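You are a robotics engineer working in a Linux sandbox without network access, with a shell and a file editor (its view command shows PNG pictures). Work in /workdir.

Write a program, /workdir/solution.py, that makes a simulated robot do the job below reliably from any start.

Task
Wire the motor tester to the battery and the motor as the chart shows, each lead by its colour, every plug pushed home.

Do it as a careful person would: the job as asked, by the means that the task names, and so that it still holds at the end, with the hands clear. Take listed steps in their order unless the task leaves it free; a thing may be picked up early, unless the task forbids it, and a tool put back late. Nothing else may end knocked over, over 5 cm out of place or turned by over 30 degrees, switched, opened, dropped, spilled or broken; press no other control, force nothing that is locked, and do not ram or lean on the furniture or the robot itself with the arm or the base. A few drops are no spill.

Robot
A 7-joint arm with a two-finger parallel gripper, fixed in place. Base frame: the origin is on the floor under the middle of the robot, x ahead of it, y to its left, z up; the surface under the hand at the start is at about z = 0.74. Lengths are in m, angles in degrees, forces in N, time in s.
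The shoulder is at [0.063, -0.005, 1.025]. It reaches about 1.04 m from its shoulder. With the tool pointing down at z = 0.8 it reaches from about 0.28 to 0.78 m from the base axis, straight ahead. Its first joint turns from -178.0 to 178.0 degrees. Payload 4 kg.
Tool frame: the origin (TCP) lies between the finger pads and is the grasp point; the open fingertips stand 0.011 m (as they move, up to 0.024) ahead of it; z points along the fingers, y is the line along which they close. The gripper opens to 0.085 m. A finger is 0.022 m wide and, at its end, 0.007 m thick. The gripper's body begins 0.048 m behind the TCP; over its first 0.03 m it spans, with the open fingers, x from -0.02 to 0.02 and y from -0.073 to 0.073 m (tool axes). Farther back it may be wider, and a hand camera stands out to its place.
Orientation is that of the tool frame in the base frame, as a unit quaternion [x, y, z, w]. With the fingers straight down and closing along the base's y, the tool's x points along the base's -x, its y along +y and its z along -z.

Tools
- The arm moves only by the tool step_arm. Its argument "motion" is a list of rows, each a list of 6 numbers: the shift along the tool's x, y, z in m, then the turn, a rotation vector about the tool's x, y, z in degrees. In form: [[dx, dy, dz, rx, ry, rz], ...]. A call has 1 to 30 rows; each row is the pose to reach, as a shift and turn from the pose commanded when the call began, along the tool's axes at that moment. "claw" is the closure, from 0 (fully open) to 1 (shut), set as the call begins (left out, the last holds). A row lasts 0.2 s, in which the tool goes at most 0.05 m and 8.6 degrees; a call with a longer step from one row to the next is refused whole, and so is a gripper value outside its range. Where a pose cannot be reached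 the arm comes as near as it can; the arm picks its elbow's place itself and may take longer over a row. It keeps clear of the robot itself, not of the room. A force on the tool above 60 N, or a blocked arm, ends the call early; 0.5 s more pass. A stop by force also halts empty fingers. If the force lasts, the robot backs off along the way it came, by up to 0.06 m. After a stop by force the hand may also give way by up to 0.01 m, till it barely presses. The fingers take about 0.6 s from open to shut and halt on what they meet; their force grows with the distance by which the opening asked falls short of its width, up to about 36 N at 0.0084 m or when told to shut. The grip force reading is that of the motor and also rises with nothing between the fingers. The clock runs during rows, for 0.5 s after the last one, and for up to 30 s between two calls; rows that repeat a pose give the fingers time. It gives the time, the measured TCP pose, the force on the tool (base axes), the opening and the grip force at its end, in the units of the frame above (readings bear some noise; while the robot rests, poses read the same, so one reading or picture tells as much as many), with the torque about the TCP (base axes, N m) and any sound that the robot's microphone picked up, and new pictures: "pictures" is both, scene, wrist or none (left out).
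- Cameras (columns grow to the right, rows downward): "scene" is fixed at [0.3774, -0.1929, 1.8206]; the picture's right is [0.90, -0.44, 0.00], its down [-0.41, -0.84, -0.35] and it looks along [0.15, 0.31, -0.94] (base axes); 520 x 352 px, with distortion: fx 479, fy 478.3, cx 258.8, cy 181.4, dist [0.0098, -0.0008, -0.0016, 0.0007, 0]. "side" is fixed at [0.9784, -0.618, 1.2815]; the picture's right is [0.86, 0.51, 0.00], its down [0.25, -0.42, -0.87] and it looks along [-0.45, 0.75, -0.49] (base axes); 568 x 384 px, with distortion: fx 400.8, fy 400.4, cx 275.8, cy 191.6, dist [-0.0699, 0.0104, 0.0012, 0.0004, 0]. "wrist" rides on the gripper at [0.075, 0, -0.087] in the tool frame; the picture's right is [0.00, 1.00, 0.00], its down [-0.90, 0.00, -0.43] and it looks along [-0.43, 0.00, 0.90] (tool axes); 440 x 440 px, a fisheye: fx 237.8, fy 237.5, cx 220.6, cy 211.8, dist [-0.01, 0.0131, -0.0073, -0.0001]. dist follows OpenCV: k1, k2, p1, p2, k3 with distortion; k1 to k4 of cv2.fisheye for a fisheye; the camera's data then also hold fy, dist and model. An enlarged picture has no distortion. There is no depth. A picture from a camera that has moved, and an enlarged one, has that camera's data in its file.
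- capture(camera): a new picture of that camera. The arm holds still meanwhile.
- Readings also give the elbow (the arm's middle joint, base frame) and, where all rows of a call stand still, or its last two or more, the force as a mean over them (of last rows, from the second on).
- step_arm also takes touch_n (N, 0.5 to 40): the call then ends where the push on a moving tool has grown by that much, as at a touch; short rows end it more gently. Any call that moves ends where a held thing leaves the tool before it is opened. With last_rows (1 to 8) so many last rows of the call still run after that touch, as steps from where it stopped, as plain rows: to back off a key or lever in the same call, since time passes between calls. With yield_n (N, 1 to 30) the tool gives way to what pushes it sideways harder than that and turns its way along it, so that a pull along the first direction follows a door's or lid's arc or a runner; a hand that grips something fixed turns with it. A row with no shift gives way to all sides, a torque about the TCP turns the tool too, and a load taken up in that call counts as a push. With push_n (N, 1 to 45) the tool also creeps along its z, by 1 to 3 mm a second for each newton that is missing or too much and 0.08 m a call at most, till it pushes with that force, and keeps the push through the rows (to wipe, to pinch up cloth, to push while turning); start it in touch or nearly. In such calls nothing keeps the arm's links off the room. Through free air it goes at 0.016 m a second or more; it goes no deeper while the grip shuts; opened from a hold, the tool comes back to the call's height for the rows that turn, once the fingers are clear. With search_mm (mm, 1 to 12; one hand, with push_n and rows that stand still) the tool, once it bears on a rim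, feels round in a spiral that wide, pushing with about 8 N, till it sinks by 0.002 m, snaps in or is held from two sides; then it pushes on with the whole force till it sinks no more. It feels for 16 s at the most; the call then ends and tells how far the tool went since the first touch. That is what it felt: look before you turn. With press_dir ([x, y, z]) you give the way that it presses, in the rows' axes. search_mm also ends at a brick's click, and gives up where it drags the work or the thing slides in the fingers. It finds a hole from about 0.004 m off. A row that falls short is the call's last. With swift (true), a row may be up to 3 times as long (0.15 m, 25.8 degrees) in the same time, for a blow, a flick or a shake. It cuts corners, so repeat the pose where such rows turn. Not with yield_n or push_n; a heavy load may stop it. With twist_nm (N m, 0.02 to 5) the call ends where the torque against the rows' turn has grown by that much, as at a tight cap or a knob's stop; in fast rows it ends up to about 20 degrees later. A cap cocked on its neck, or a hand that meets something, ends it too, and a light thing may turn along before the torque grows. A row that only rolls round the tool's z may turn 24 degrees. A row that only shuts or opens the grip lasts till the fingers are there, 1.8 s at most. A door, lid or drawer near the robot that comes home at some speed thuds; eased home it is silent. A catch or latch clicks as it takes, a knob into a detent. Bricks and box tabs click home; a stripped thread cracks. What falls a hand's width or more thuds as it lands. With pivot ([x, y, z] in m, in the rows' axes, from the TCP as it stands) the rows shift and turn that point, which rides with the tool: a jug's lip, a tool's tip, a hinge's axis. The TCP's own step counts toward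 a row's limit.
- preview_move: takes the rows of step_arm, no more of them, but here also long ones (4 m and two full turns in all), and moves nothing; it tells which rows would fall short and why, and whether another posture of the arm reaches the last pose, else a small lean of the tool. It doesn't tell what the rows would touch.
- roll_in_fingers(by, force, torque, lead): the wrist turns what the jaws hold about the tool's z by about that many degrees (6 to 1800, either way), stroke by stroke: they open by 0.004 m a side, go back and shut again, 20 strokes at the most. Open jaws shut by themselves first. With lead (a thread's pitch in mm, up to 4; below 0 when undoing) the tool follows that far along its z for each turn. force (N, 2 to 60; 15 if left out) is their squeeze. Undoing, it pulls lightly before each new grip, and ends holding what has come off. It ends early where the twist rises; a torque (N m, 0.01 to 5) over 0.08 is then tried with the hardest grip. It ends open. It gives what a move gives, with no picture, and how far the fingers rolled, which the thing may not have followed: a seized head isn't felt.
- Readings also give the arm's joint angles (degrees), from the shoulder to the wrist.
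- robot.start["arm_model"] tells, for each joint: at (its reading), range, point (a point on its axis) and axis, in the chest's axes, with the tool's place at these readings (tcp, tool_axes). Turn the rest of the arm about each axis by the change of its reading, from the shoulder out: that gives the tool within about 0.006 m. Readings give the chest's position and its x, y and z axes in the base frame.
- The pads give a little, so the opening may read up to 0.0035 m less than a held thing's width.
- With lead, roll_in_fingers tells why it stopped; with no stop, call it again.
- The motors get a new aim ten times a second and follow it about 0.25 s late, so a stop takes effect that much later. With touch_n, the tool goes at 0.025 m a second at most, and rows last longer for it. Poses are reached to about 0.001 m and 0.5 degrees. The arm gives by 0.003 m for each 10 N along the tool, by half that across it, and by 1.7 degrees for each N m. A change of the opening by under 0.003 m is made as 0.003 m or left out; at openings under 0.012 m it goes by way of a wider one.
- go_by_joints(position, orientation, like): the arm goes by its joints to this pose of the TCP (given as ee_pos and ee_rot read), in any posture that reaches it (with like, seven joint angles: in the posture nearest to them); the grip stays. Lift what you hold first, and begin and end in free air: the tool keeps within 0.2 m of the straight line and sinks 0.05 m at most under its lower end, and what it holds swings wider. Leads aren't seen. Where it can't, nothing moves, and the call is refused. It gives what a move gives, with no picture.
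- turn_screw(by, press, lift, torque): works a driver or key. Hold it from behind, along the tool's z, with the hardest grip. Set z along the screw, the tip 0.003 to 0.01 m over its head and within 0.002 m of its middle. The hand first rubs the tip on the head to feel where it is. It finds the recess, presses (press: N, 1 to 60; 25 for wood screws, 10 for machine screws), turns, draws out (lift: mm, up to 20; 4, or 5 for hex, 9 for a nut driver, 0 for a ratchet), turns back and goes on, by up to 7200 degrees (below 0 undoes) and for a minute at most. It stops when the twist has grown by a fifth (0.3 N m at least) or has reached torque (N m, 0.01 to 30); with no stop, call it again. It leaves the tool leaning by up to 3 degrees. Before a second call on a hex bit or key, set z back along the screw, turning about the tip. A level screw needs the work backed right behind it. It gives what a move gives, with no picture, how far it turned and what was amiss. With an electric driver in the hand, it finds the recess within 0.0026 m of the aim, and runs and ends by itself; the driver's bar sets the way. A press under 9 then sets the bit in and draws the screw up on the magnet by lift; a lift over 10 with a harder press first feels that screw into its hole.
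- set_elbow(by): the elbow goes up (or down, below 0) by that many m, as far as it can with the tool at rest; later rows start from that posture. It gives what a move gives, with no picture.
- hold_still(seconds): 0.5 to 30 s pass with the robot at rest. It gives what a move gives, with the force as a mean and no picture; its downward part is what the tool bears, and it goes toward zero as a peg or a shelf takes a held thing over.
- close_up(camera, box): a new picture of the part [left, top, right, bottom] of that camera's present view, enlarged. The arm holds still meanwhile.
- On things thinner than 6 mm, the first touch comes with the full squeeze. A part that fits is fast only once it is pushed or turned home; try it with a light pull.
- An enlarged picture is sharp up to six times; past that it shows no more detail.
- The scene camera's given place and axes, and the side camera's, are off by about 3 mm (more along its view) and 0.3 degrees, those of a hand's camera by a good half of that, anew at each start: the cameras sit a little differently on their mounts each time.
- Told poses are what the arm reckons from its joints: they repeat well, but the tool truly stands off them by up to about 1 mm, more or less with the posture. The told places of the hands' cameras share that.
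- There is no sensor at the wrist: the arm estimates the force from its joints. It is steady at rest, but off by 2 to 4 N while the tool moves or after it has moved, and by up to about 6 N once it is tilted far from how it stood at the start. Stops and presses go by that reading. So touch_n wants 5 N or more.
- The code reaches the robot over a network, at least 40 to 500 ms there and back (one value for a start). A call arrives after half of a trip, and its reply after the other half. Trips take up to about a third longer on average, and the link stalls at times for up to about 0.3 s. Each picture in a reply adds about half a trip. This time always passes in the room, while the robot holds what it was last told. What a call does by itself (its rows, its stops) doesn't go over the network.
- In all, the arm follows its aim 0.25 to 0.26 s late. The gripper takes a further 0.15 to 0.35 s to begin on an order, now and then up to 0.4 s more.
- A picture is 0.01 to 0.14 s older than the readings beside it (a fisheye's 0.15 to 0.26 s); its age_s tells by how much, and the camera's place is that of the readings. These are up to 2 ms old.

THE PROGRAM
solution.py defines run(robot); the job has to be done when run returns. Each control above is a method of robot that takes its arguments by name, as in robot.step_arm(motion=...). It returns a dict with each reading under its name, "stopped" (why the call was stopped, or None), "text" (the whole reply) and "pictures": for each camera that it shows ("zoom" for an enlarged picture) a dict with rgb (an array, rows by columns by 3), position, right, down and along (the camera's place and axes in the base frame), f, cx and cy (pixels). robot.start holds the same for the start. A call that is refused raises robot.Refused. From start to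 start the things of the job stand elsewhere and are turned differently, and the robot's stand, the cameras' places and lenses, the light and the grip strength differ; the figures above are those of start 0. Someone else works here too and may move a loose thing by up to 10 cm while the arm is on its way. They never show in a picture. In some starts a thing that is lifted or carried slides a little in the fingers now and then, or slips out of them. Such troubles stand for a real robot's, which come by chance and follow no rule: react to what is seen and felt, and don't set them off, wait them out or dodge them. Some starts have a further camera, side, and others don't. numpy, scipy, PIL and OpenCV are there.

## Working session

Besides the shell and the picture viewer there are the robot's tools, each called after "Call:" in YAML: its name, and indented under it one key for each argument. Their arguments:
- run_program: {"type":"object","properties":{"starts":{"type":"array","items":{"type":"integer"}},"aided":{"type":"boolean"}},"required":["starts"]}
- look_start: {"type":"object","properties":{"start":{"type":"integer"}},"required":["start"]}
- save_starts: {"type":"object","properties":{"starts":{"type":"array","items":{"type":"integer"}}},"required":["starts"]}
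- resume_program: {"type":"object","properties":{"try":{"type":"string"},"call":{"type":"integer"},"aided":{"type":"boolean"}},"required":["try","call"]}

Start 0 reads:
clock: 0.0
ee_pos: [0.371, 0.2713, 1.0343]
ee_rot: [0.0, 1.0, 0.0, 0.0]
contact_force: [0.0, 0.0, 0.0]
torque: [0.0, 0.0, 0.0]
width: 0.0853
grasp_force: 0.1
joint angles: [32.9, 15.8, -10.7, 90.5, 3.0, 74.0, 136.0]
elbow: [0.1581, 0.0571, 1.43]
chest position: [-0.0, -0.0001, 1.025]
chest axes: [[1.0, 0.0, 0.0], [0.0, 1.0, 0.0], [0.0, 0.0, 1.0]]
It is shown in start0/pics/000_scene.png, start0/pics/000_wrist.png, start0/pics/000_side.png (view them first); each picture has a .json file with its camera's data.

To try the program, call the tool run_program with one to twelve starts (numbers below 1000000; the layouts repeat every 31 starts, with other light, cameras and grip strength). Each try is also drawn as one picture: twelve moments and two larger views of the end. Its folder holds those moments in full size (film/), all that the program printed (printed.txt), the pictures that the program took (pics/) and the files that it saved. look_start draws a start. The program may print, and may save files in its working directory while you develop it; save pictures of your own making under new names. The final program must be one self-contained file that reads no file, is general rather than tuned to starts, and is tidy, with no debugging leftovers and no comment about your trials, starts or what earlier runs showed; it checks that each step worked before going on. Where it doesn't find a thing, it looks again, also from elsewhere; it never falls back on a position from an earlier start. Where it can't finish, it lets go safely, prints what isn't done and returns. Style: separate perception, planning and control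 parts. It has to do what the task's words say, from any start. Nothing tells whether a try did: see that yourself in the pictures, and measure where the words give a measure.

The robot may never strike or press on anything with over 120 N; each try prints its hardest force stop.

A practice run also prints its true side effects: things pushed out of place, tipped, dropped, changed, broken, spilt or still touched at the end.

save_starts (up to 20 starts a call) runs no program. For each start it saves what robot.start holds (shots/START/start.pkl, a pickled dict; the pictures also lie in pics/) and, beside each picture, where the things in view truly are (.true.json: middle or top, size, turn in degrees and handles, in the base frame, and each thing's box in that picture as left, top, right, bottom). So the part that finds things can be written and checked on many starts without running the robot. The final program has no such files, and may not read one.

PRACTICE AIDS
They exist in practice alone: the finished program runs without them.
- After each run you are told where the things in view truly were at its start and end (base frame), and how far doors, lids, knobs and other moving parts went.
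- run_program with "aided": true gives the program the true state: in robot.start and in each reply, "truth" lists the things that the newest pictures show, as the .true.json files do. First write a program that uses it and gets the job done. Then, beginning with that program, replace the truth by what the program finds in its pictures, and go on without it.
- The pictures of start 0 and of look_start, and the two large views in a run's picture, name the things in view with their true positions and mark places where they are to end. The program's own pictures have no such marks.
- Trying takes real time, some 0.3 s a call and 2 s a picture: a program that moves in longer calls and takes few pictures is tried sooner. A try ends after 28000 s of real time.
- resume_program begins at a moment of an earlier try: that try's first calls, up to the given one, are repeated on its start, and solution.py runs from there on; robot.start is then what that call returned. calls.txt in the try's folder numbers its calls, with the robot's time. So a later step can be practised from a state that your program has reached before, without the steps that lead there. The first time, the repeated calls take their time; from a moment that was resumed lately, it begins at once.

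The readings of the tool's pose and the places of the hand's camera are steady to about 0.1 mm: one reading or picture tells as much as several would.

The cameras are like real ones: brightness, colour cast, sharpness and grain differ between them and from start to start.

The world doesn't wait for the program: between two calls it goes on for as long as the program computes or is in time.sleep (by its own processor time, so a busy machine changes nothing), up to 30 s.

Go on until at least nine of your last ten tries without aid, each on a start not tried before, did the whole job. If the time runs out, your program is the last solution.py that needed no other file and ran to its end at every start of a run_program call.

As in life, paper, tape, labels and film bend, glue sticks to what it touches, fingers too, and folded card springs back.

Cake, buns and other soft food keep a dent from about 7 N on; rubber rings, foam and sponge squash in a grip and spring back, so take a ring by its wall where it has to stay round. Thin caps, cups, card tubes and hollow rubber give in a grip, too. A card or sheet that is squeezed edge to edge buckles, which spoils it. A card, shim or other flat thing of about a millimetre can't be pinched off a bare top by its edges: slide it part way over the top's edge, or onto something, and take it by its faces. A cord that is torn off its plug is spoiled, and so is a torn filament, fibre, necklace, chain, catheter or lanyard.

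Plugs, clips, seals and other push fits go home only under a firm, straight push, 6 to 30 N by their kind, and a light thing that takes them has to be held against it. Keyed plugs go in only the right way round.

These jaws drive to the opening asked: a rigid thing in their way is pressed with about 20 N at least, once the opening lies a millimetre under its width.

```bash
cd /workdir; ls -laR . | head -50; cat start0/pics/*.json; nproc; free -g; python3 -V; pip list 2>/dev/null
```

```text
.:
total 16
drwxr-xr-x  4 agent agent 4096 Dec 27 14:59 .
drwxr-xr-x 22 root  root  4096 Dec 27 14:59 ..
drwxr-xr-x  2 agent agent 4096 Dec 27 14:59 pics
drwxr-xr-x  3 agent agent 4096 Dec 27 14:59 start0

./pics:
total 8
drwxr-xr-x 2 agent agent 4096 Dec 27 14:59 .
drwxr-xr-x 4 agent agent 4096 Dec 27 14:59 ..

./start0:
total 12
drwxr-xr-x 3 agent agent 4096 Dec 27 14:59 .
drwxr-xr-x 4 agent agent 4096 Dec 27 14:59 ..
drwxr-xr-x 2 agent agent 4096 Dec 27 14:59 pics

./start0/pics:
total 904
drwxr-xr-x 2 agent agent   4096 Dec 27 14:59 .
drwxr-xr-x 3 agent agent   4096 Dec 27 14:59 ..
-rw-r--r-- 1 agent agent    276 Jan  1  1970 000_scene.json
-rw-r--r-- 1 agent agent 305190 Jan  1  1970 000_scene.png
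-rw-r--r-- 1 agent agent    274 Jan  1  1970 000_side.json
-rw-r--r-- 1 agent agent 290671 Jan  1  1970 000_side.png
-rw-r--r-- 1 agent agent    271 Jan  1  1970 000_wrist.json
-rw-r--r-- 1 agent agent 304720 Jan  1  1970 000_wrist.png
{"position": [0.3774, -0.1929, 1.8206], "right": [0.8994, -0.437, 0.0], "down": [-0.4099, -0.8436, -0.3469], "along": [0.1516, 0.312, -0.9379], "f": 479.0, "cx": 258.8, "cy": 181.4, "fy": 478.3, "dist": [0.0098, -0.0008, -0.0016, 0.0007, 0], "model": "radial", "age_s": 0.034}{"position": [0.9784, -0.618, 1.2815], "right": [0.8578, 0.514, 0.0], "down": [0.2528, -0.4219, -0.8707], "along": [-0.4475, 0.7469, -0.4918], "f": 400.8, "cx": 275.8, "cy": 191.6, "fy": 400.4, "dist": [-0.0699, 0.0104, 0.0012, 0.0004, 0], "model": "radial", "age_s": 0.044}{"position": [0.2961, 0.2711, 1.1214], "right": [-0.0007, 1.0, 0.0003], "down": [0.9027, 0.0005, 0.4303], "along": [0.4303, 0.0006, -0.9027], "f": 237.8, "cx": 220.6, "cy": 211.8, "fy": 237.5, "dist": [-0.01, 0.0131, -0.0073, -0.0001], "model": "fisheye", "age_s": 0.241}2
               total        used        free      shared  buff/cache   available
Mem:               3           0           3           0           0           3
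Swap:              0           0           0
Python 3.13.15
```

View /workdir/start0/pics/000_scene.png

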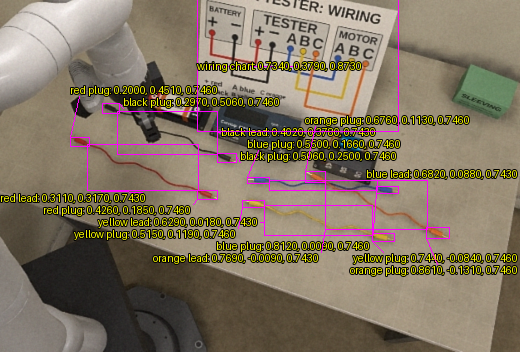

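View /workdir/start0/pics/000_wrist.png

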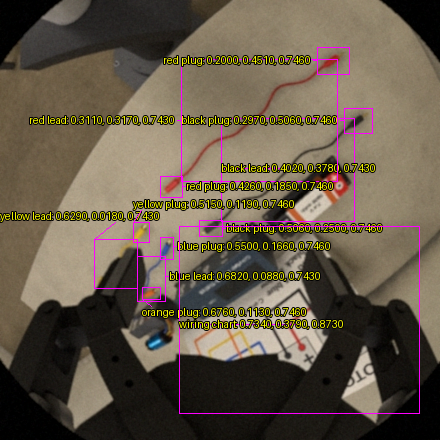

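View /workdir/start0/pics/000_side.png

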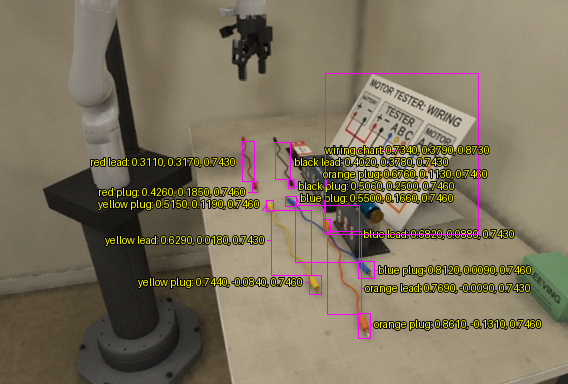

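Call:
save_starts:
  starts: [0,1,2,3,4,5,6,7,8,9,10,11,12,13,14,15]

```text
shots/0: start.pkl, pics/000_scene.true.json, pics/000_wrist.true.json, pics/000_side.true.json
shots/1: start.pkl, pics/000_scene.true.json, pics/000_wrist.true.json, pics/000_side.true.json
shots/2: start.pkl, pics/000_scene.true.json, pics/000_wrist.true.json, pics/000_side.true.json
shots/3: start.pkl, pics/000_scene.true.json, pics/000_wrist.true.json, pics/000_side.true.json
shots/4: start.pkl, pics/000_scene.true.json, pics/000_wrist.true.json, pics/000_side.true.json
shots/5: start.pkl, pics/000_scene.true.json, pics/000_wrist.true.json, pics/000_side.true.json
shots/6: start.pkl, pics/000_scene.true.json, pics/000_wrist.true.json, pics/000_side.true.json
shots/7: start.pkl, pics/000_scene.true.json, pics/000_wrist.true.json, pics/000_side.true.json
shots/8: start.pkl, pics/000_scene.true.json, pics/000_wrist.true.json, pics/000_side.true.json
shots/9: start.pkl, pics/000_scene.true.json, pics/000_wrist.true.json, pics/000_side.true.json
shots/10: start.pkl, pics/000_scene.true.json, pics/000_wrist.true.json, pics/000_side.true.json
shots/11: start.pkl, pics/000_scene.true.json, pics/000_wrist.true.json, pics/000_side.true.json
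shots/12: start.pkl, pics/000_scene.true.json, pics/000_wrist.true.json, pics/000_side.true.json
shots/13: start.pkl, pics/000_scene.true.json, pics/000_wrist.true.json, pics/000_side.true.json
shots/14: start.pkl, pics/000_scene.true.json, pics/000_wrist.true.json, pics/000_side.true.json
shots/15: start.pkl, pics/000_scene.true.json, pics/000_wrist.true.json, pics/000_side.true.json
```

```bash
cd /workdir; ls -R shots | head -40; ls pics | head; cat shots/0/pics/*.true.json 2>/dev/null | head -150; python3 -c "
import cv2,scipy,numpy;print(cv2.__version__,scipy.__version__,numpy.__version__)"; python3 -c "import matplotlib"; python3 -c "import torch"; python3 -c "import sklearn"; which gcc g++
```

```text
shots:
0
1
10
11
12
13
14
15
2
3
4
5
6
7
8
9

shots/0:
pics
start.pkl

shots/0/pics:
000_scene.json
000_scene.png
000_scene.true.json
000_side.json
000_side.png
000_side.true.json
000_wrist.json
000_wrist.png
000_wrist.true.json

shots/1:
pics
start.pkl

shots/1/pics:
000_scene.json
000_scene.png
{"time_s": 0.0, "things": [{"name": "black lead", "centre": [0.402, 0.378, 0.743], "corners": [[0.491, 0.269, 0.746], [0.491, 0.269, 0.746], [0.313, 0.488, 0.746], [0.313, 0.488, 0.746]], "top_z": 0.746, "box": [117, 111, 217, 154]}, {"name": "black plug", "centre": [0.297, 0.506, 0.746], "size": [0.011, 0.011, 0.052], "yaw": 66.0, "tilt": 90, "foot_top_z": [0.74, 0.751], "box": [102, 103, 119, 113]}, {"name": "black plug", "centre": [0.506, 0.25, 0.746], "size": [0.011, 0.011, 0.052], "yaw": 142.0, "tilt": 90, "foot_top_z": [0.74, 0.751], "box": [217, 153, 236, 162]}, {"name": "red lead", "centre": [0.311, 0.317, 0.743], "corners": [[0.411, 0.203, 0.746], [0.411, 0.203, 0.746], [0.215, 0.433, 0.746], [0.215, 0.433, 0.746]], "top_z": 0.746, "box": [87, 144, 198, 190]}, {"name":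 "red plug", "centre": [0.2, 0.451, 0.746], "size": [0.011, 0.011, 0.052], "yaw": -143.0, "tilt": 90, "foot_top_z": [0.74, 0.751], "box": [70, 137, 89, 146]}, {"name": "red plug", "centre": [0.426, 0.185, 0.746], "size": [0.011, 0.011, 0.052], "yaw": 46.0, "tilt": 90, "foot_top_z": [0.74, 0.751], "box": [197, 190, 217, 199]}, {"name": "blue lead", "centre": [0.682, 0.088, 0.743], "corners": [[0.571, 0.154, 0.746], [0.793, 0.023, 0.746], [0.793, 0.023, 0.746], [0.571, 0.154, 0.746]], "top_z": 0.746, "box": [269, 180, 377, 190]}, {"name": "blue plug", "centre": [0.55, 0.166, 0.746], "size": [0.011, 0.011, 0.052], "yaw": -128.0, "tilt": 90, "foot_top_z": [0.74, 0.751], "box": [247, 177, 269, 183]}, {"name": "blue plug", "centre": [0.812, 0.009, 0.746], "size": [0.011, 0.011, 0.052], "yaw": 64.0, "tilt": 90, "foot_top_z": [0.74, 0.751], "box": [376, 186, 398, 193]}, {"name": "yellow lead", "centre": [0.629, 0.018, 0.743], "corners": [[0.533, 0.103, 0.746], [0.726, -0.068, 0.746], [0.726, -0.068, 0.746], [0.533, 0.103, 0.746]], "top_z": 0.746, "box": [264, 205, 372, 235]}, {"name": "yellow plug", "centre": [0.515, 0.119, 0.746], "size": [0.011, 0.011, 0.052], "yaw": -133.0, "tilt": 90, "foot_top_z": [0.74, 0.751], "box": [242, 200, 264, 207]}, {"name": "yellow plug", "centre": [0.744, -0.084, 0.746], "size": [0.011, 0.011, 0.052], "yaw": -131.0, "tilt": 90, "foot_top_z": [0.74, 0.751], "box": [372, 233, 394, 241]}, {"name": "orange lead", "centre": [0.769, -0.009, 0.743], "corners": [[0.846, -0.112, 0.746], [0.846, -0.112, 0.746], [0.69, 0.093, 0.746], [0.69, 0.093, 0.746]], "top_z": 0.746, "box": [325, 180, 427, 229]}, {"name": "orange plug", "centre": [0.676, 0.113, 0.746], "size": [0.011, 0.011, 0.052], "yaw": -109.0, "tilt": 90, "foot_top_z": [0.74, 0.751], "box": [305, 171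, 325, 182]}, {"name": "orange plug", "centre": [0.861, -0.131, 0.746], "size": [0.011, 0.011, 0.052], "yaw": -148.0, "tilt": 90, "foot_top_z": [0.74, 0.751], "box": [426, 227, 449, 238]}, {"name": "wiring chart", "centre": [0.734, 0.379, 0.873], "size": [0.42, 0.193, 0.265], "yaw": -40.0, "tilt": 0, "foot_top_z": [0.74, 1.005], "box": [197, -1, 398, 131]}]}{"time_s": 0.0, "things": [{"name": "black lead", "centre": [0.402, 0.378, 0.743], "corners": [[0.491, 0.269, 0.746], [0.491, 0.269, 0.746], [0.313, 0.488, 0.746], [0.313, 0.488, 0.746]], "top_z": 0.746, "box": [275, 142, 290, 179]}, {"name": "black plug", "centre": [0.297, 0.506, 0.746], "size": [0.011, 0.011, 0.052], "yaw": 66.0, "tilt": 90, "foot_top_z": [0.74, 0.751]}, {"name": "black plug", "centre": [0.506, 0.25, 0.746], "size": [0.011, 0.011, 0.052], "yaw": 142.0, "tilt": 90, "foot_top_z": [0.74, 0.751], "box": [288, 179, 294, 188]}, {"name": "red lead", "centre": [0.311, 0.317, 0.743], "corners": [[0.411, 0.203, 0.746], [0.411, 0.203, 0.746], [0.215, 0.433, 0.746], [0.215, 0.433, 0.746]], "top_z": 0.746, "box": [242, 141, 254, 181]}, {"name": "red plug", "centre": [0.2, 0.451, 0.746], "size": [0.011, 0.011, 0.052], "yaw": -143.0, "tilt": 90, "foot_top_z": [0.74, 0.751]}, {"name": "red plug", "centre": [0.426, 0.185, 0.746], "size": [0.011, 0.011, 0.052], "yaw": 46.0, "tilt": 90, "foot_top_z": [0.74, 0.751], "box": [252, 181, 257, 192]}, {"name": "blue lead", "centre": [0.682, 0.088, 0.743], "corners": [[0.571, 0.154, 0.746], [0.793, 0.023, 0.746], [0.793, 0.023, 0.746], [0.571, 0.154, 0.746]], "top_z": 0.746, "box": [295, 205, 359, 262]}, {"name": "blue plug", "centre": [0.55, 0.166, 0.746], "size": [0.011, 0.011, 0.052], "yaw": -128.0, "tilt": 90, "foot_top_z": [0.74, 0.751], "box": [285, 196, 296, 206]}, {"name":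 "blue plug", "centre": [0.812, 0.009, 0.746], "size": [0.011, 0.011, 0.052], "yaw": 64.0, "tilt": 90, "foot_top_z": [0.74, 0.751], "box": [358, 261, 374, 278]}, {"name": "yellow lead", "centre": [0.629, 0.018, 0.743], "corners": [[0.533, 0.103, 0.746], [0.726, -0.068, 0.746], [0.726, -0.068, 0.746], [0.533, 0.103, 0.746]], "top_z": 0.746, "box": [271, 210, 311, 275]}, {"name": "yellow plug", "centre": [0.515, 0.119, 0.746], "size": [0.011, 0.011, 0.052], "yaw": -133.0, "tilt": 90, "foot_top_z": [0.74, 0.751], "box": [266, 200, 273, 211]}, {"name": "yellow plug", "centre": [0.744, -0.084, 0.746], "size": [0.011, 0.011, 0.052], "yaw": -131.0, "tilt": 90, "foot_top_z": [0.74, 0.751], "box": [309, 275, 321, 294]}, {"name": "orange lead", "centre": [0.769, -0.009, 0.743], "corners": [[0.846, -0.112, 0.746], [0.846, -0.112, 0.746], [0.69, 0.093, 0.746], [0.69, 0.093, 0.746]], "top_z": 0.746, "box": [327, 231, 361, 314]}, {"name": "orange plug", "centre": [0.676, 0.113, 0.746], "size": [0.011, 0.011, 0.052], "yaw": -109.0, "tilt": 90, "foot_top_z": [0.74, 0.751], "box": [323, 219, 330, 232]}, {"name": "orange plug", "centre": [0.861, -0.131, 0.746], "size": [0.011, 0.011, 0.052], "yaw": -148.0, "tilt": 90, "foot_top_z": [0.74, 0.751], "box": [358, 313, 370, 338]}, {"name": "wiring chart", "centre": [0.734, 0.379, 0.873], "size": [0.42, 0.193, 0.265], "yaw": -40.0, "tilt": 0, "foot_top_z": [0.74, 1.005], "box": [325, 73, 478, 234]}]}{"time_s": 0.0, "things": [{"name": "black lead", "centre": [0.402, 0.378, 0.743], "corners": [[0.491, 0.269, 0.746], [0.491, 0.269, 0.746], [0.313, 0.488, 0.746], [0.313, 0.488, 0.746]], "top_z": 0.746, "box": [221, 118, 354, 221]}, {"name": "black plug", "centre": [0.297, 0.506, 0.746], "size": [0.011, 0.011, 0.052], "yaw": 66.0, "tilt": 90, "foot_top_z":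 [0.74, 0.751], "box": [344, 108, 372, 133]}, {"name": "black plug", "centre": [0.506, 0.25, 0.746], "size": [0.011, 0.011, 0.052], "yaw": 142.0, "tilt": 90, "foot_top_z": [0.74, 0.751], "box": [199, 220, 222, 236]}, {"name": "red lead", "centre": [0.311, 0.317, 0.743], "corners": [[0.411, 0.203, 0.746], [0.411, 0.203, 0.746], [0.215, 0.433, 0.746], [0.215, 0.433, 0.746]], "top_z": 0.746, "box": [181, 59, 337, 181]}, {"name": "red plug", "centre": [0.2, 0.451, 0.746], "size": [0.011, 0.011, 0.052], "yaw": -143.0, "tilt": 90, "foot_top_z": [0.74, 0.751], "box": [317, 47, 349, 74]}, {"name": "red plug", "centre": [0.426, 0.185, 0.746], "size": [0.011, 0.011, 0.052], "yaw": 46.0, "tilt": 90, "foot_top_z": [0.74, 0.751], "box": [160, 176, 182, 197]}, {"name": "blue lead", "centre": [0.682, 0.088, 0.743], "corners": [[0.571, 0.154, 0.746], [0.793, 0.023, 0.746], [0.793, 0.023, 0.746], [0.571, 0.154, 0.746]], "top_z": 0.746, "box": [137, 256, 165, 301]}, {"name": "blue plug", "centre": [0.55, 0.166, 0.746], "size": [0.011, 0.011, 0.052], "yaw": -128.0, "tilt": 90, "foot_top_z": [0.74, 0.751], "box": [160, 237, 173, 259]}, {"name": "blue plug", "centre": [0.812, 0.009, 0.746], "size": [0.011, 0.011, 0.052], "yaw": 64.0, "tilt": 90, "foot_top_z": [0.74, 0.751]}, {"name": "yellow lead", "centre": [0.629, 0.018, 0.743], "corners": [[0.533, 0.103, 0.746], [0.726, -0.068, 0.746], [0.726, -0.068, 0.746], [0.533, 0.103, 0.746]], "top_z": 0.746, "box": [94, 239, 137, 288]}, {"name": "yellow plug", "centre": [0.515, 0.119, 0.746], "size": [0.011, 0.011, 0.052], "yaw": -133.0, "tilt": 90, "foot_top_z": [0.74, 0.751], "box": [133, 222, 149, 242]}, {"name": "yellow plug", "centre": [0.744, -0.084, 0.746], "size": [0.011, 0.011, 0.052], "yaw": -131.0, "tilt": 90, "foot_top_z": [0.74, 0.751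]}, {"name": "orange lead", "centre": [0.769, -0.009, 0.743], "corners": [[0.846, -0.112, 0.746], [0.846, -0.112, 0.746], [0.69, 0.093, 0.746], [0.69, 0.093, 0.746]], "top_z": 0.746}, {"name": "orange plug", "centre": [0.676, 0.113, 0.746], "size": [0.011, 0.011, 0.052], "yaw": -109.0, "tilt": 90, "foot_top_z": [0.74, 0.751], "box": [142, 287, 160, 299]}, {"name": "orange plug", "centre": [0.861, -0.131, 0.746], "size": [0.011, 0.011, 0.052], "yaw": -148.0, "tilt": 90, "foot_top_z": [0.74, 0.751]}, {"name": "wiring chart", "centre": [0.734, 0.379, 0.873], "size": [0.42, 0.193, 0.265], "yaw": -40.0, "tilt": 0, "foot_top_z": [0.74, 1.005], "box": [179, 226, 419, 413]}]}4.12.0 1.16.1 2.3.5Traceback (most recent call last):
  File "<string>", line 1, in <module>
    import matplotlib
ModuleNotFoundError: No module named 'matplotlib'
Traceback (most recent call last):
  File "<string>", line 1, in <module>
    import torch
ModuleNotFoundError: No module named 'torch'
Traceback (most recent call last):
  File "<string>", line 1, in <module>
    import sklearn
ModuleNotFoundError: No module named 'sklearn'
which: no gcc in (/usr/local/sbin:/usr/local/bin:/usr/sbin:/usr/bin:/sbin:/bin)
which: no g++ in (/usr/local/sbin:/usr/local/bin:/usr/sbin:/usr/bin:/sbin:/bin)
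```

Call:
save_starts:
  starts: [16,17,18,19,20,21,22,23,24,25,26,27,28,29,30]

```text
shots/16: start.pkl, pics/000_scene.true.json, pics/000_wrist.true.json, pics/000_side.true.json
shots/17: start.pkl, pics/000_scene.true.json, pics/000_wrist.true.json, pics/000_side.true.json
shots/18: start.pkl, pics/000_scene.true.json, pics/000_wrist.true.json, pics/000_side.true.json
shots/19: start.pkl, pics/000_scene.true.json, pics/000_wrist.true.json, pics/000_side.true.json
shots/20: start.pkl, pics/000_scene.true.json, pics/000_wrist.true.json, pics/000_side.true.json
shots/21: start.pkl, pics/000_scene.true.json, pics/000_wrist.true.json, pics/000_side.true.json
shots/22: start.pkl, pics/000_scene.true.json, pics/000_wrist.true.json, pics/000_side.true.json
shots/23: start.pkl, pics/000_scene.true.json, pics/000_wrist.true.json, pics/000_side.true.json
shots/24: start.pkl, pics/000_scene.true.json, pics/000_wrist.true.json, pics/000_side.true.json
shots/25: start.pkl, pics/000_scene.true.json, pics/000_wrist.true.json, pics/000_side.true.json
shots/26: start.pkl, pics/000_scene.true.json, pics/000_wrist.true.json, pics/000_side.true.json
shots/27: start.pkl, pics/000_scene.true.json, pics/000_wrist.true.json, pics/000_side.true.json
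shots/28: start.pkl, pics/000_scene.true.json, pics/000_wrist.true.json, pics/000_side.true.json
shots/29: start.pkl, pics/000_scene.true.json, pics/000_wrist.true.json, pics/000_side.true.json
shots/30: start.pkl, pics/000_scene.true.json, pics/000_wrist.true.json, pics/000_side.true.json
```

```bash
cd /workdir; mkdir -p tmp; cat > tmp/sheet.py <<'E'
import cv2,numpy as np,pickle,sys
def sheet(ims,cols,path,w=None):
    H=max(i.shape[0] for i in ims);W=max(i.shape[1] for i in ims)
    rows=(len(ims)+cols-1)//cols
    o=np.zeros((H*rows,W*cols,3),np.uint8)
    for k,i in enumerate(ims):
        o[(k//cols)*H:(k//cols)*H+i.shape[0],(k%cols)*W:(k%cols)*W+i.shape[1]]=i
    cv2.imwrite(path,o)
if __name__=='__main__':
  for a in (0,12,24):
    ims=[]
    for s in range(a,min(a+12,31)):
        i=cv2.imread(f'shots/{s}/pics/000_scene.png');cv2.putText(i,str(s),(5,20),0,0.7,(0,0,255),2);ims.append(i)
    sheet(ims,3,f'tmp/sc{a}.png')
E
python3 tmp/sheet.py; python3 -c "
import pickle
d=pickle.load(open('shots/0/start.pkl','rb'))
for k,v in d.items():
    if k!='pictures': print(k,v)
print({k:list(v) for k,v in d['pictures'].items()})
"
```

```text
stopped None
text clock: 0.0
ee_pos: [0.371, 0.2713, 1.0343]
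ee_rot: [0.0, 1.0, 0.0, 0.0]
contact_force: [0.0, 0.0, 0.0]
torque: [0.0, 0.0, 0.0]
width: 0.0853
grasp_force: 0.1
joint angles: [32.9, 15.8, -10.7, 90.5, 3.0, 74.0, 136.0]
elbow: [0.1581, 0.0571, 1.43]
chest position: [-0.0, -0.0001, 1.025]
chest axes: [[1.0, 0.0, 0.0], [0.0, 1.0, 0.0], [0.0, 0.0, 1.0]]
clock 0.0
ee_pos [0.371, 0.2713, 1.0343]
ee_rot [0.0, 1.0, 0.0, 0.0]
contact_force [0.0, 0.0, 0.0]
torque [0.0, 0.0, 0.0]
width 0.0853
grasp_force 0.1
joint angles [32.9, 15.8, -10.7, 90.5, 3.0, 74.0, 136.0]
elbow [0.1581, 0.0571, 1.43]
chest position [-0.0, -0.0001, 1.025]
chest axes [[1.0, 0.0, 0.0], [0.0, 1.0, 0.0], [0.0, 0.0, 1.0]]
arm_model {'at': [32.85, 15.77, -10.68, 90.48, 3.02, 74.05, 136.0], 'range': [[-175.0, 175.0], [-126.0, 126.0], [-175.0, 175.0], [2.0, 145.0], [-175.0, 175.0], [-117.0, 117.0], [-175.0, 175.0]], 'point': [[0.06, 0.0, -0.1284], [0.0629, -0.0045, 0.0], [0.1144, 0.0211, 0.2025], [0.1581, 0.0568, 0.4053], [0.298, 0.2005, 0.3482], [0.3711, 0.2714, 0.3191], [0.371, 0.2714, 0.1516]], 'axis': [[0.0, 0.0, 1.0], [-0.5425, 0.8401, 0.0], [-0.2283, -0.1474, -0.9624], [-0.6828, 0.7288, 0.0503], [-0.692, -0.6674, 0.2751], [-0.6942, 0.7198, -0.0002], [0.0, 0.0004, 1.0]], 'slides': [False, False, False, False, False, False, False], 'tcp': [0.371, 0.2714, 0.0096], 'tool_axes': [[-1.0, 0.0006, 0.0], [0.0006, 1.0, -0.0004], [0.0, -0.0004, -1.0]]}
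{'scene': ['position', 'right', 'down', 'along', 'f', 'cx', 'cy', 'fy', 'dist', 'model', 'age_s', 'rgb'], 'wrist': ['position', 'right', 'down', 'along', 'f', 'cx', 'cy', 'fy', 'dist', 'model', 'age_s', 'rgb'], 'side': ['position', 'right', 'down', 'along', 'f', 'cx', 'cy', 'fy', 'dist', 'model', 'age_s', 'rgb']}
```

```bash
cd /workdir; python3 tmp/sheet.py
```

```text
(no output)
```

View /workdir/tmp/sc0.png

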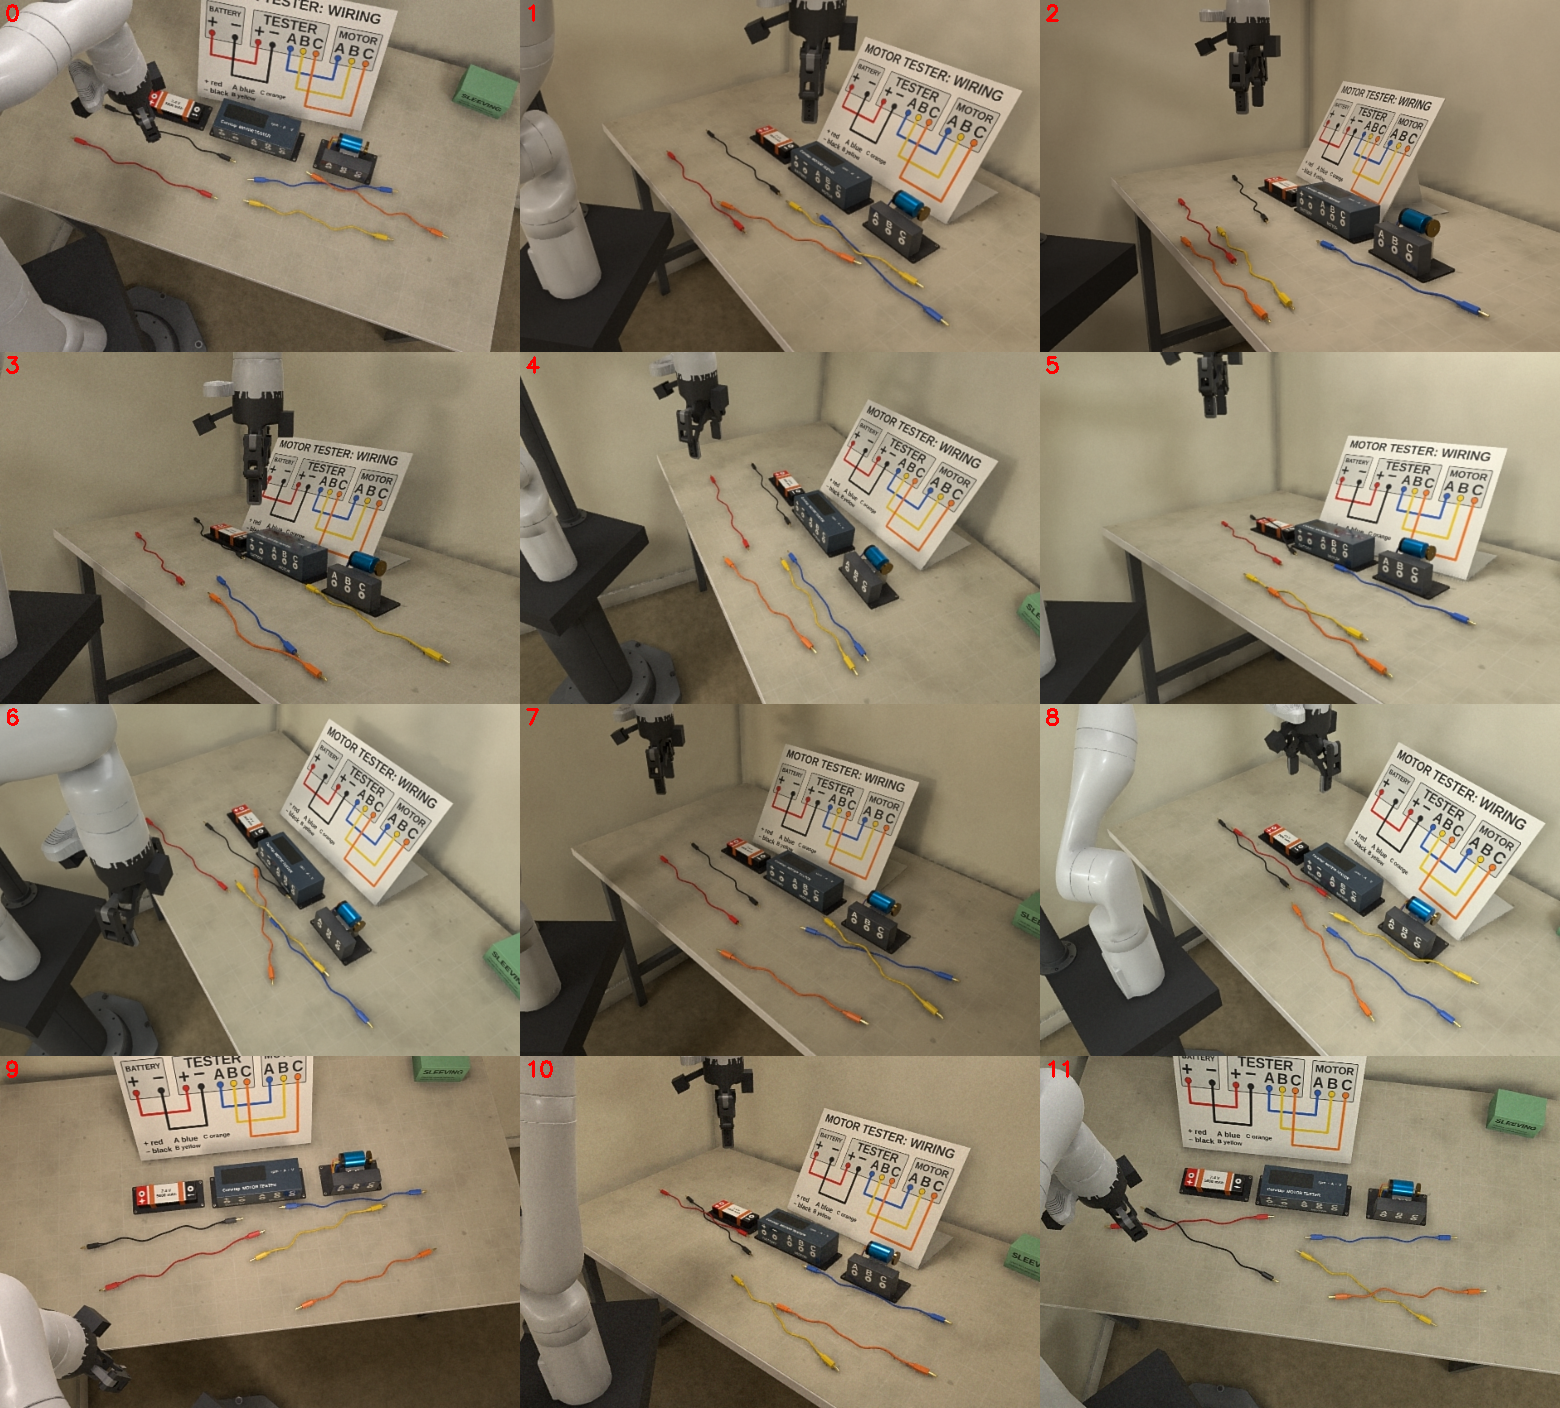

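View /workdir/tmp/sc12.png

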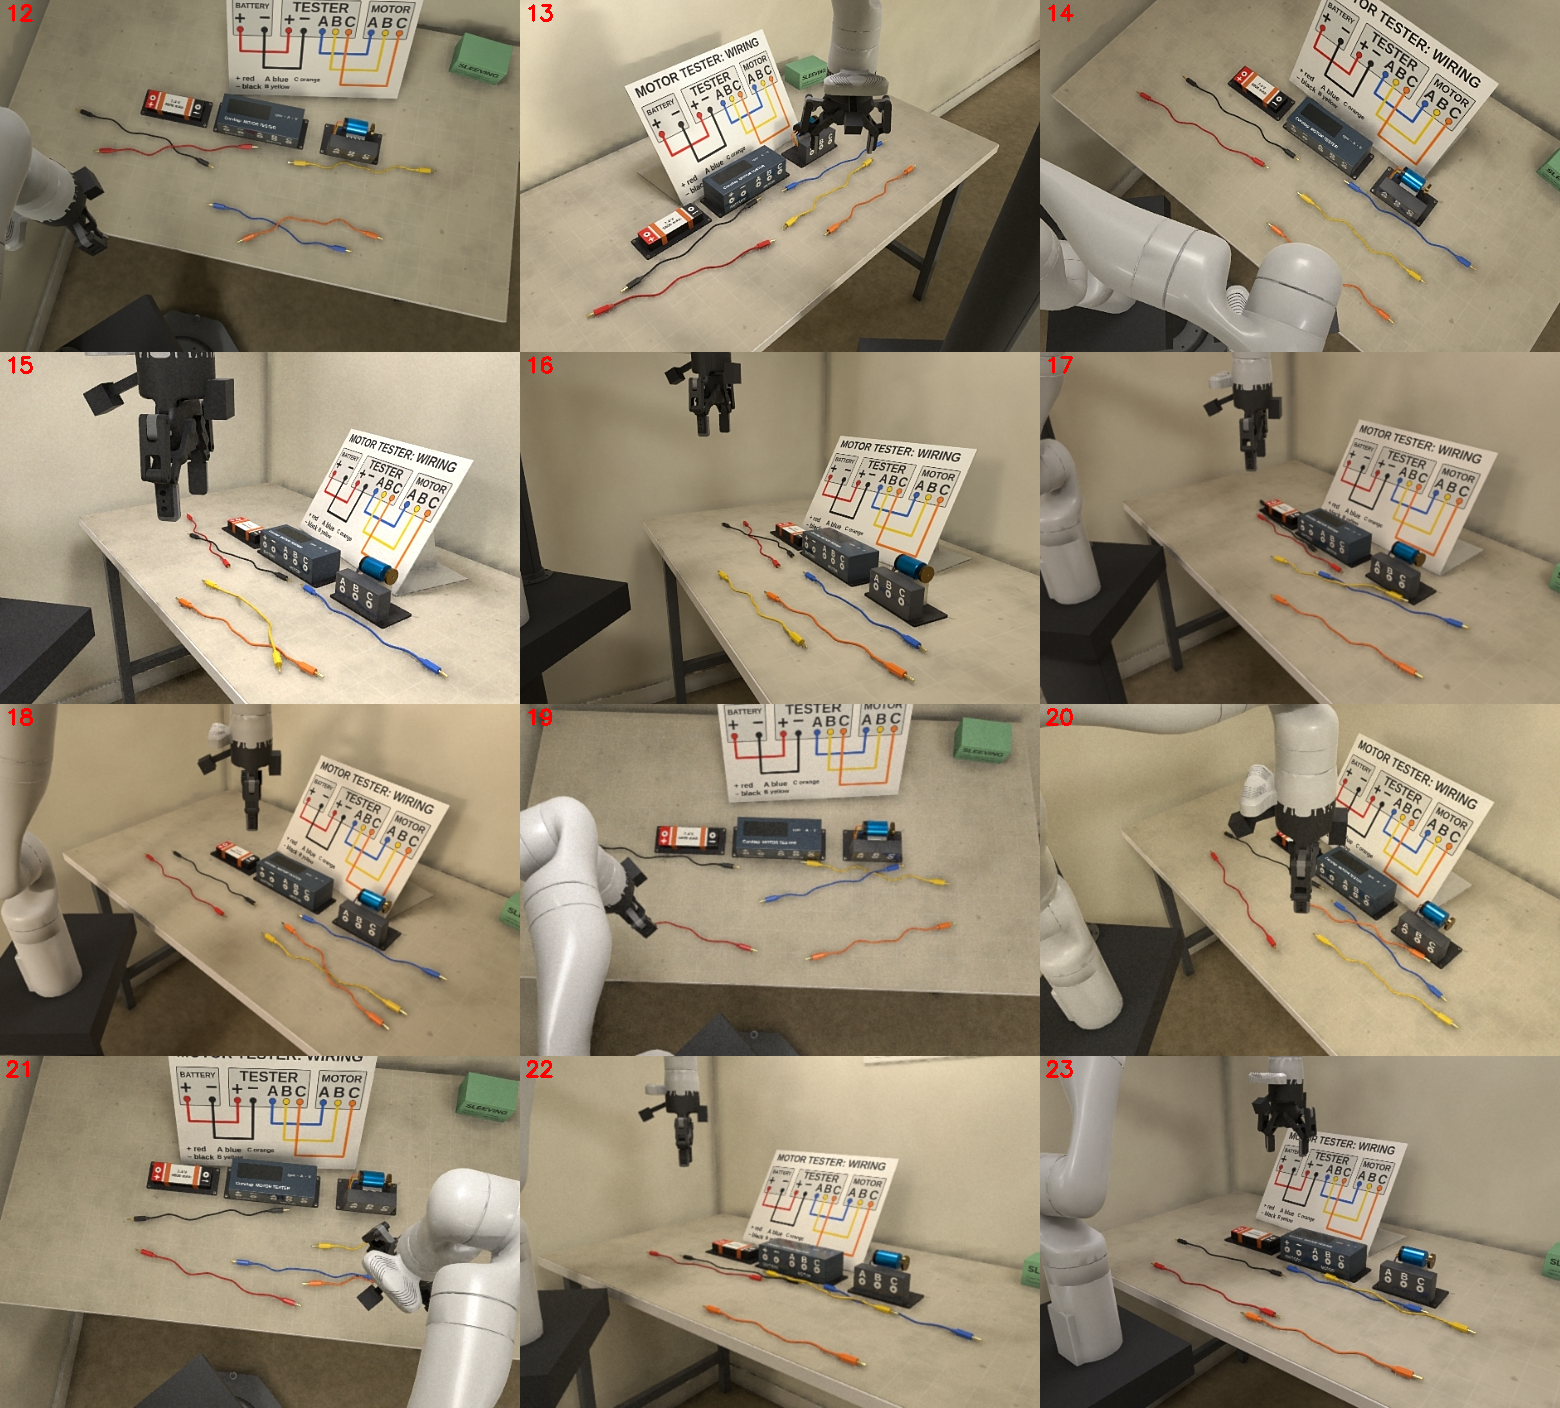

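View /workdir/tmp/sc24.png

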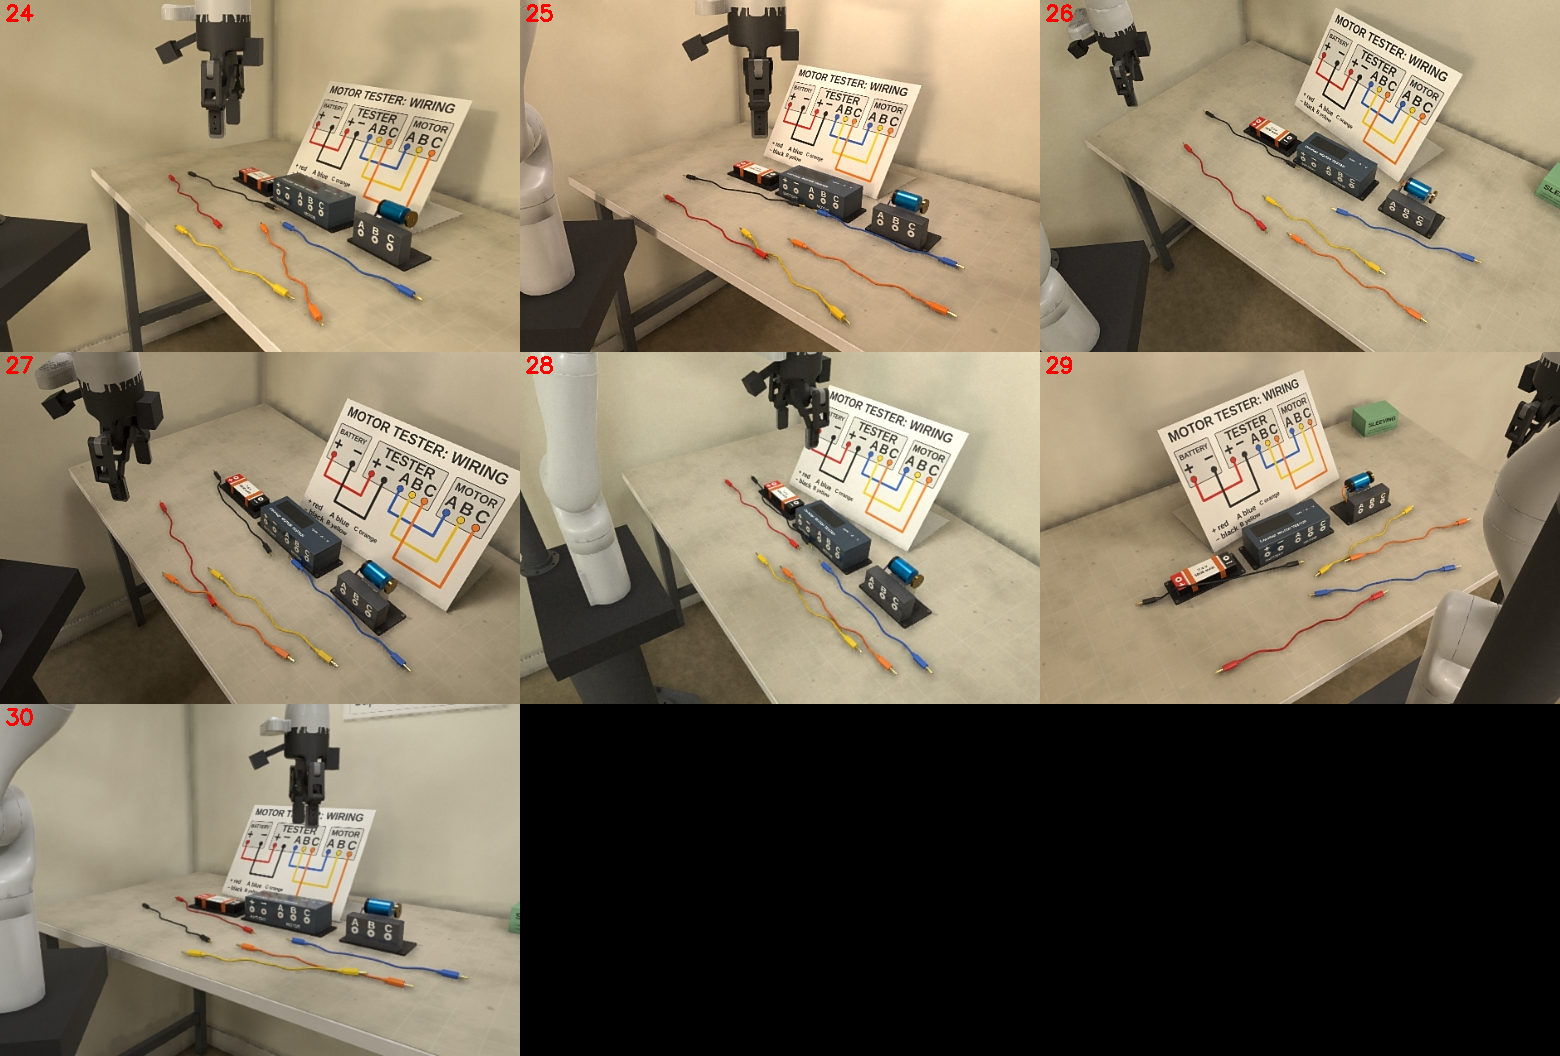

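```bash
cd /workdir; cat > tmp/stat.py <<'E'
import json,pickle,numpy as np,glob
for s in range(31):
    d=pickle.load(open(f'shots/{s}/start.pkl','rb'))
    th={}
    for f in glob.glob(f'shots/{s}/pics/*.true.json'):
        for t in json.load(open(f))['things']:
            th[(t['name'],tuple(t['centre']))]=t
    ch=[t for t in th.values() if t['name']=='wiring chart'][0]
    pl=np.array([t['centre'] for t in th.values() if 'plug' in t['name']])
    r=np.hypot(pl[:,0]-0.06,pl[:,1])
    L=[]
    for c in 'red black blue yellow orange'.split():
        p=np.array([t['centre'] for t in th.values() if t['name']==c+' plug'])
        L.append(round(np.linalg.norm(p[0]-p[1]),3) if len(p)==2 else None)
    print(s,d['ee_pos'],np.round(d['ee_rot'],2),d['chest position'],'chart',ch['centre'],ch['yaw'],'r %.2f %.2f'%(r.min(),r.max()),'z',pl[:,2].min(),pl[:,2].max(),[float(x) for x in L if x],list(d['pictures']), set(t['name'] for t in th.values() if 'plug' not in t['name'] and 'lead' not in t['name'])-{'wiring chart'})
E
python3 tmp/stat.py
```

```text
0 [0.371, 0.2713, 1.0343] [0. 1. 0. 0.] [-0.0, -0.0001, 1.025] chart [0.734, 0.379, 0.873] -40.0 r 0.41 0.81 z 0.746 0.746 [0.349, 0.33, 0.305, 0.306, 0.306] ['scene', 'wrist', 'side'] set()Traceback (most recent call last):
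  File "/workdir/tmp/stat.py", line 8, in <module>
    ch=[t for t in th.values() if t['name']=='wiring chart'][0]
       ~~~~~~~~~~~~~~~~~~~~~~~~~~~~~~~~~~~~~~~~~~~~~~~~~~~~~^^^
IndexError: list index out of range
```

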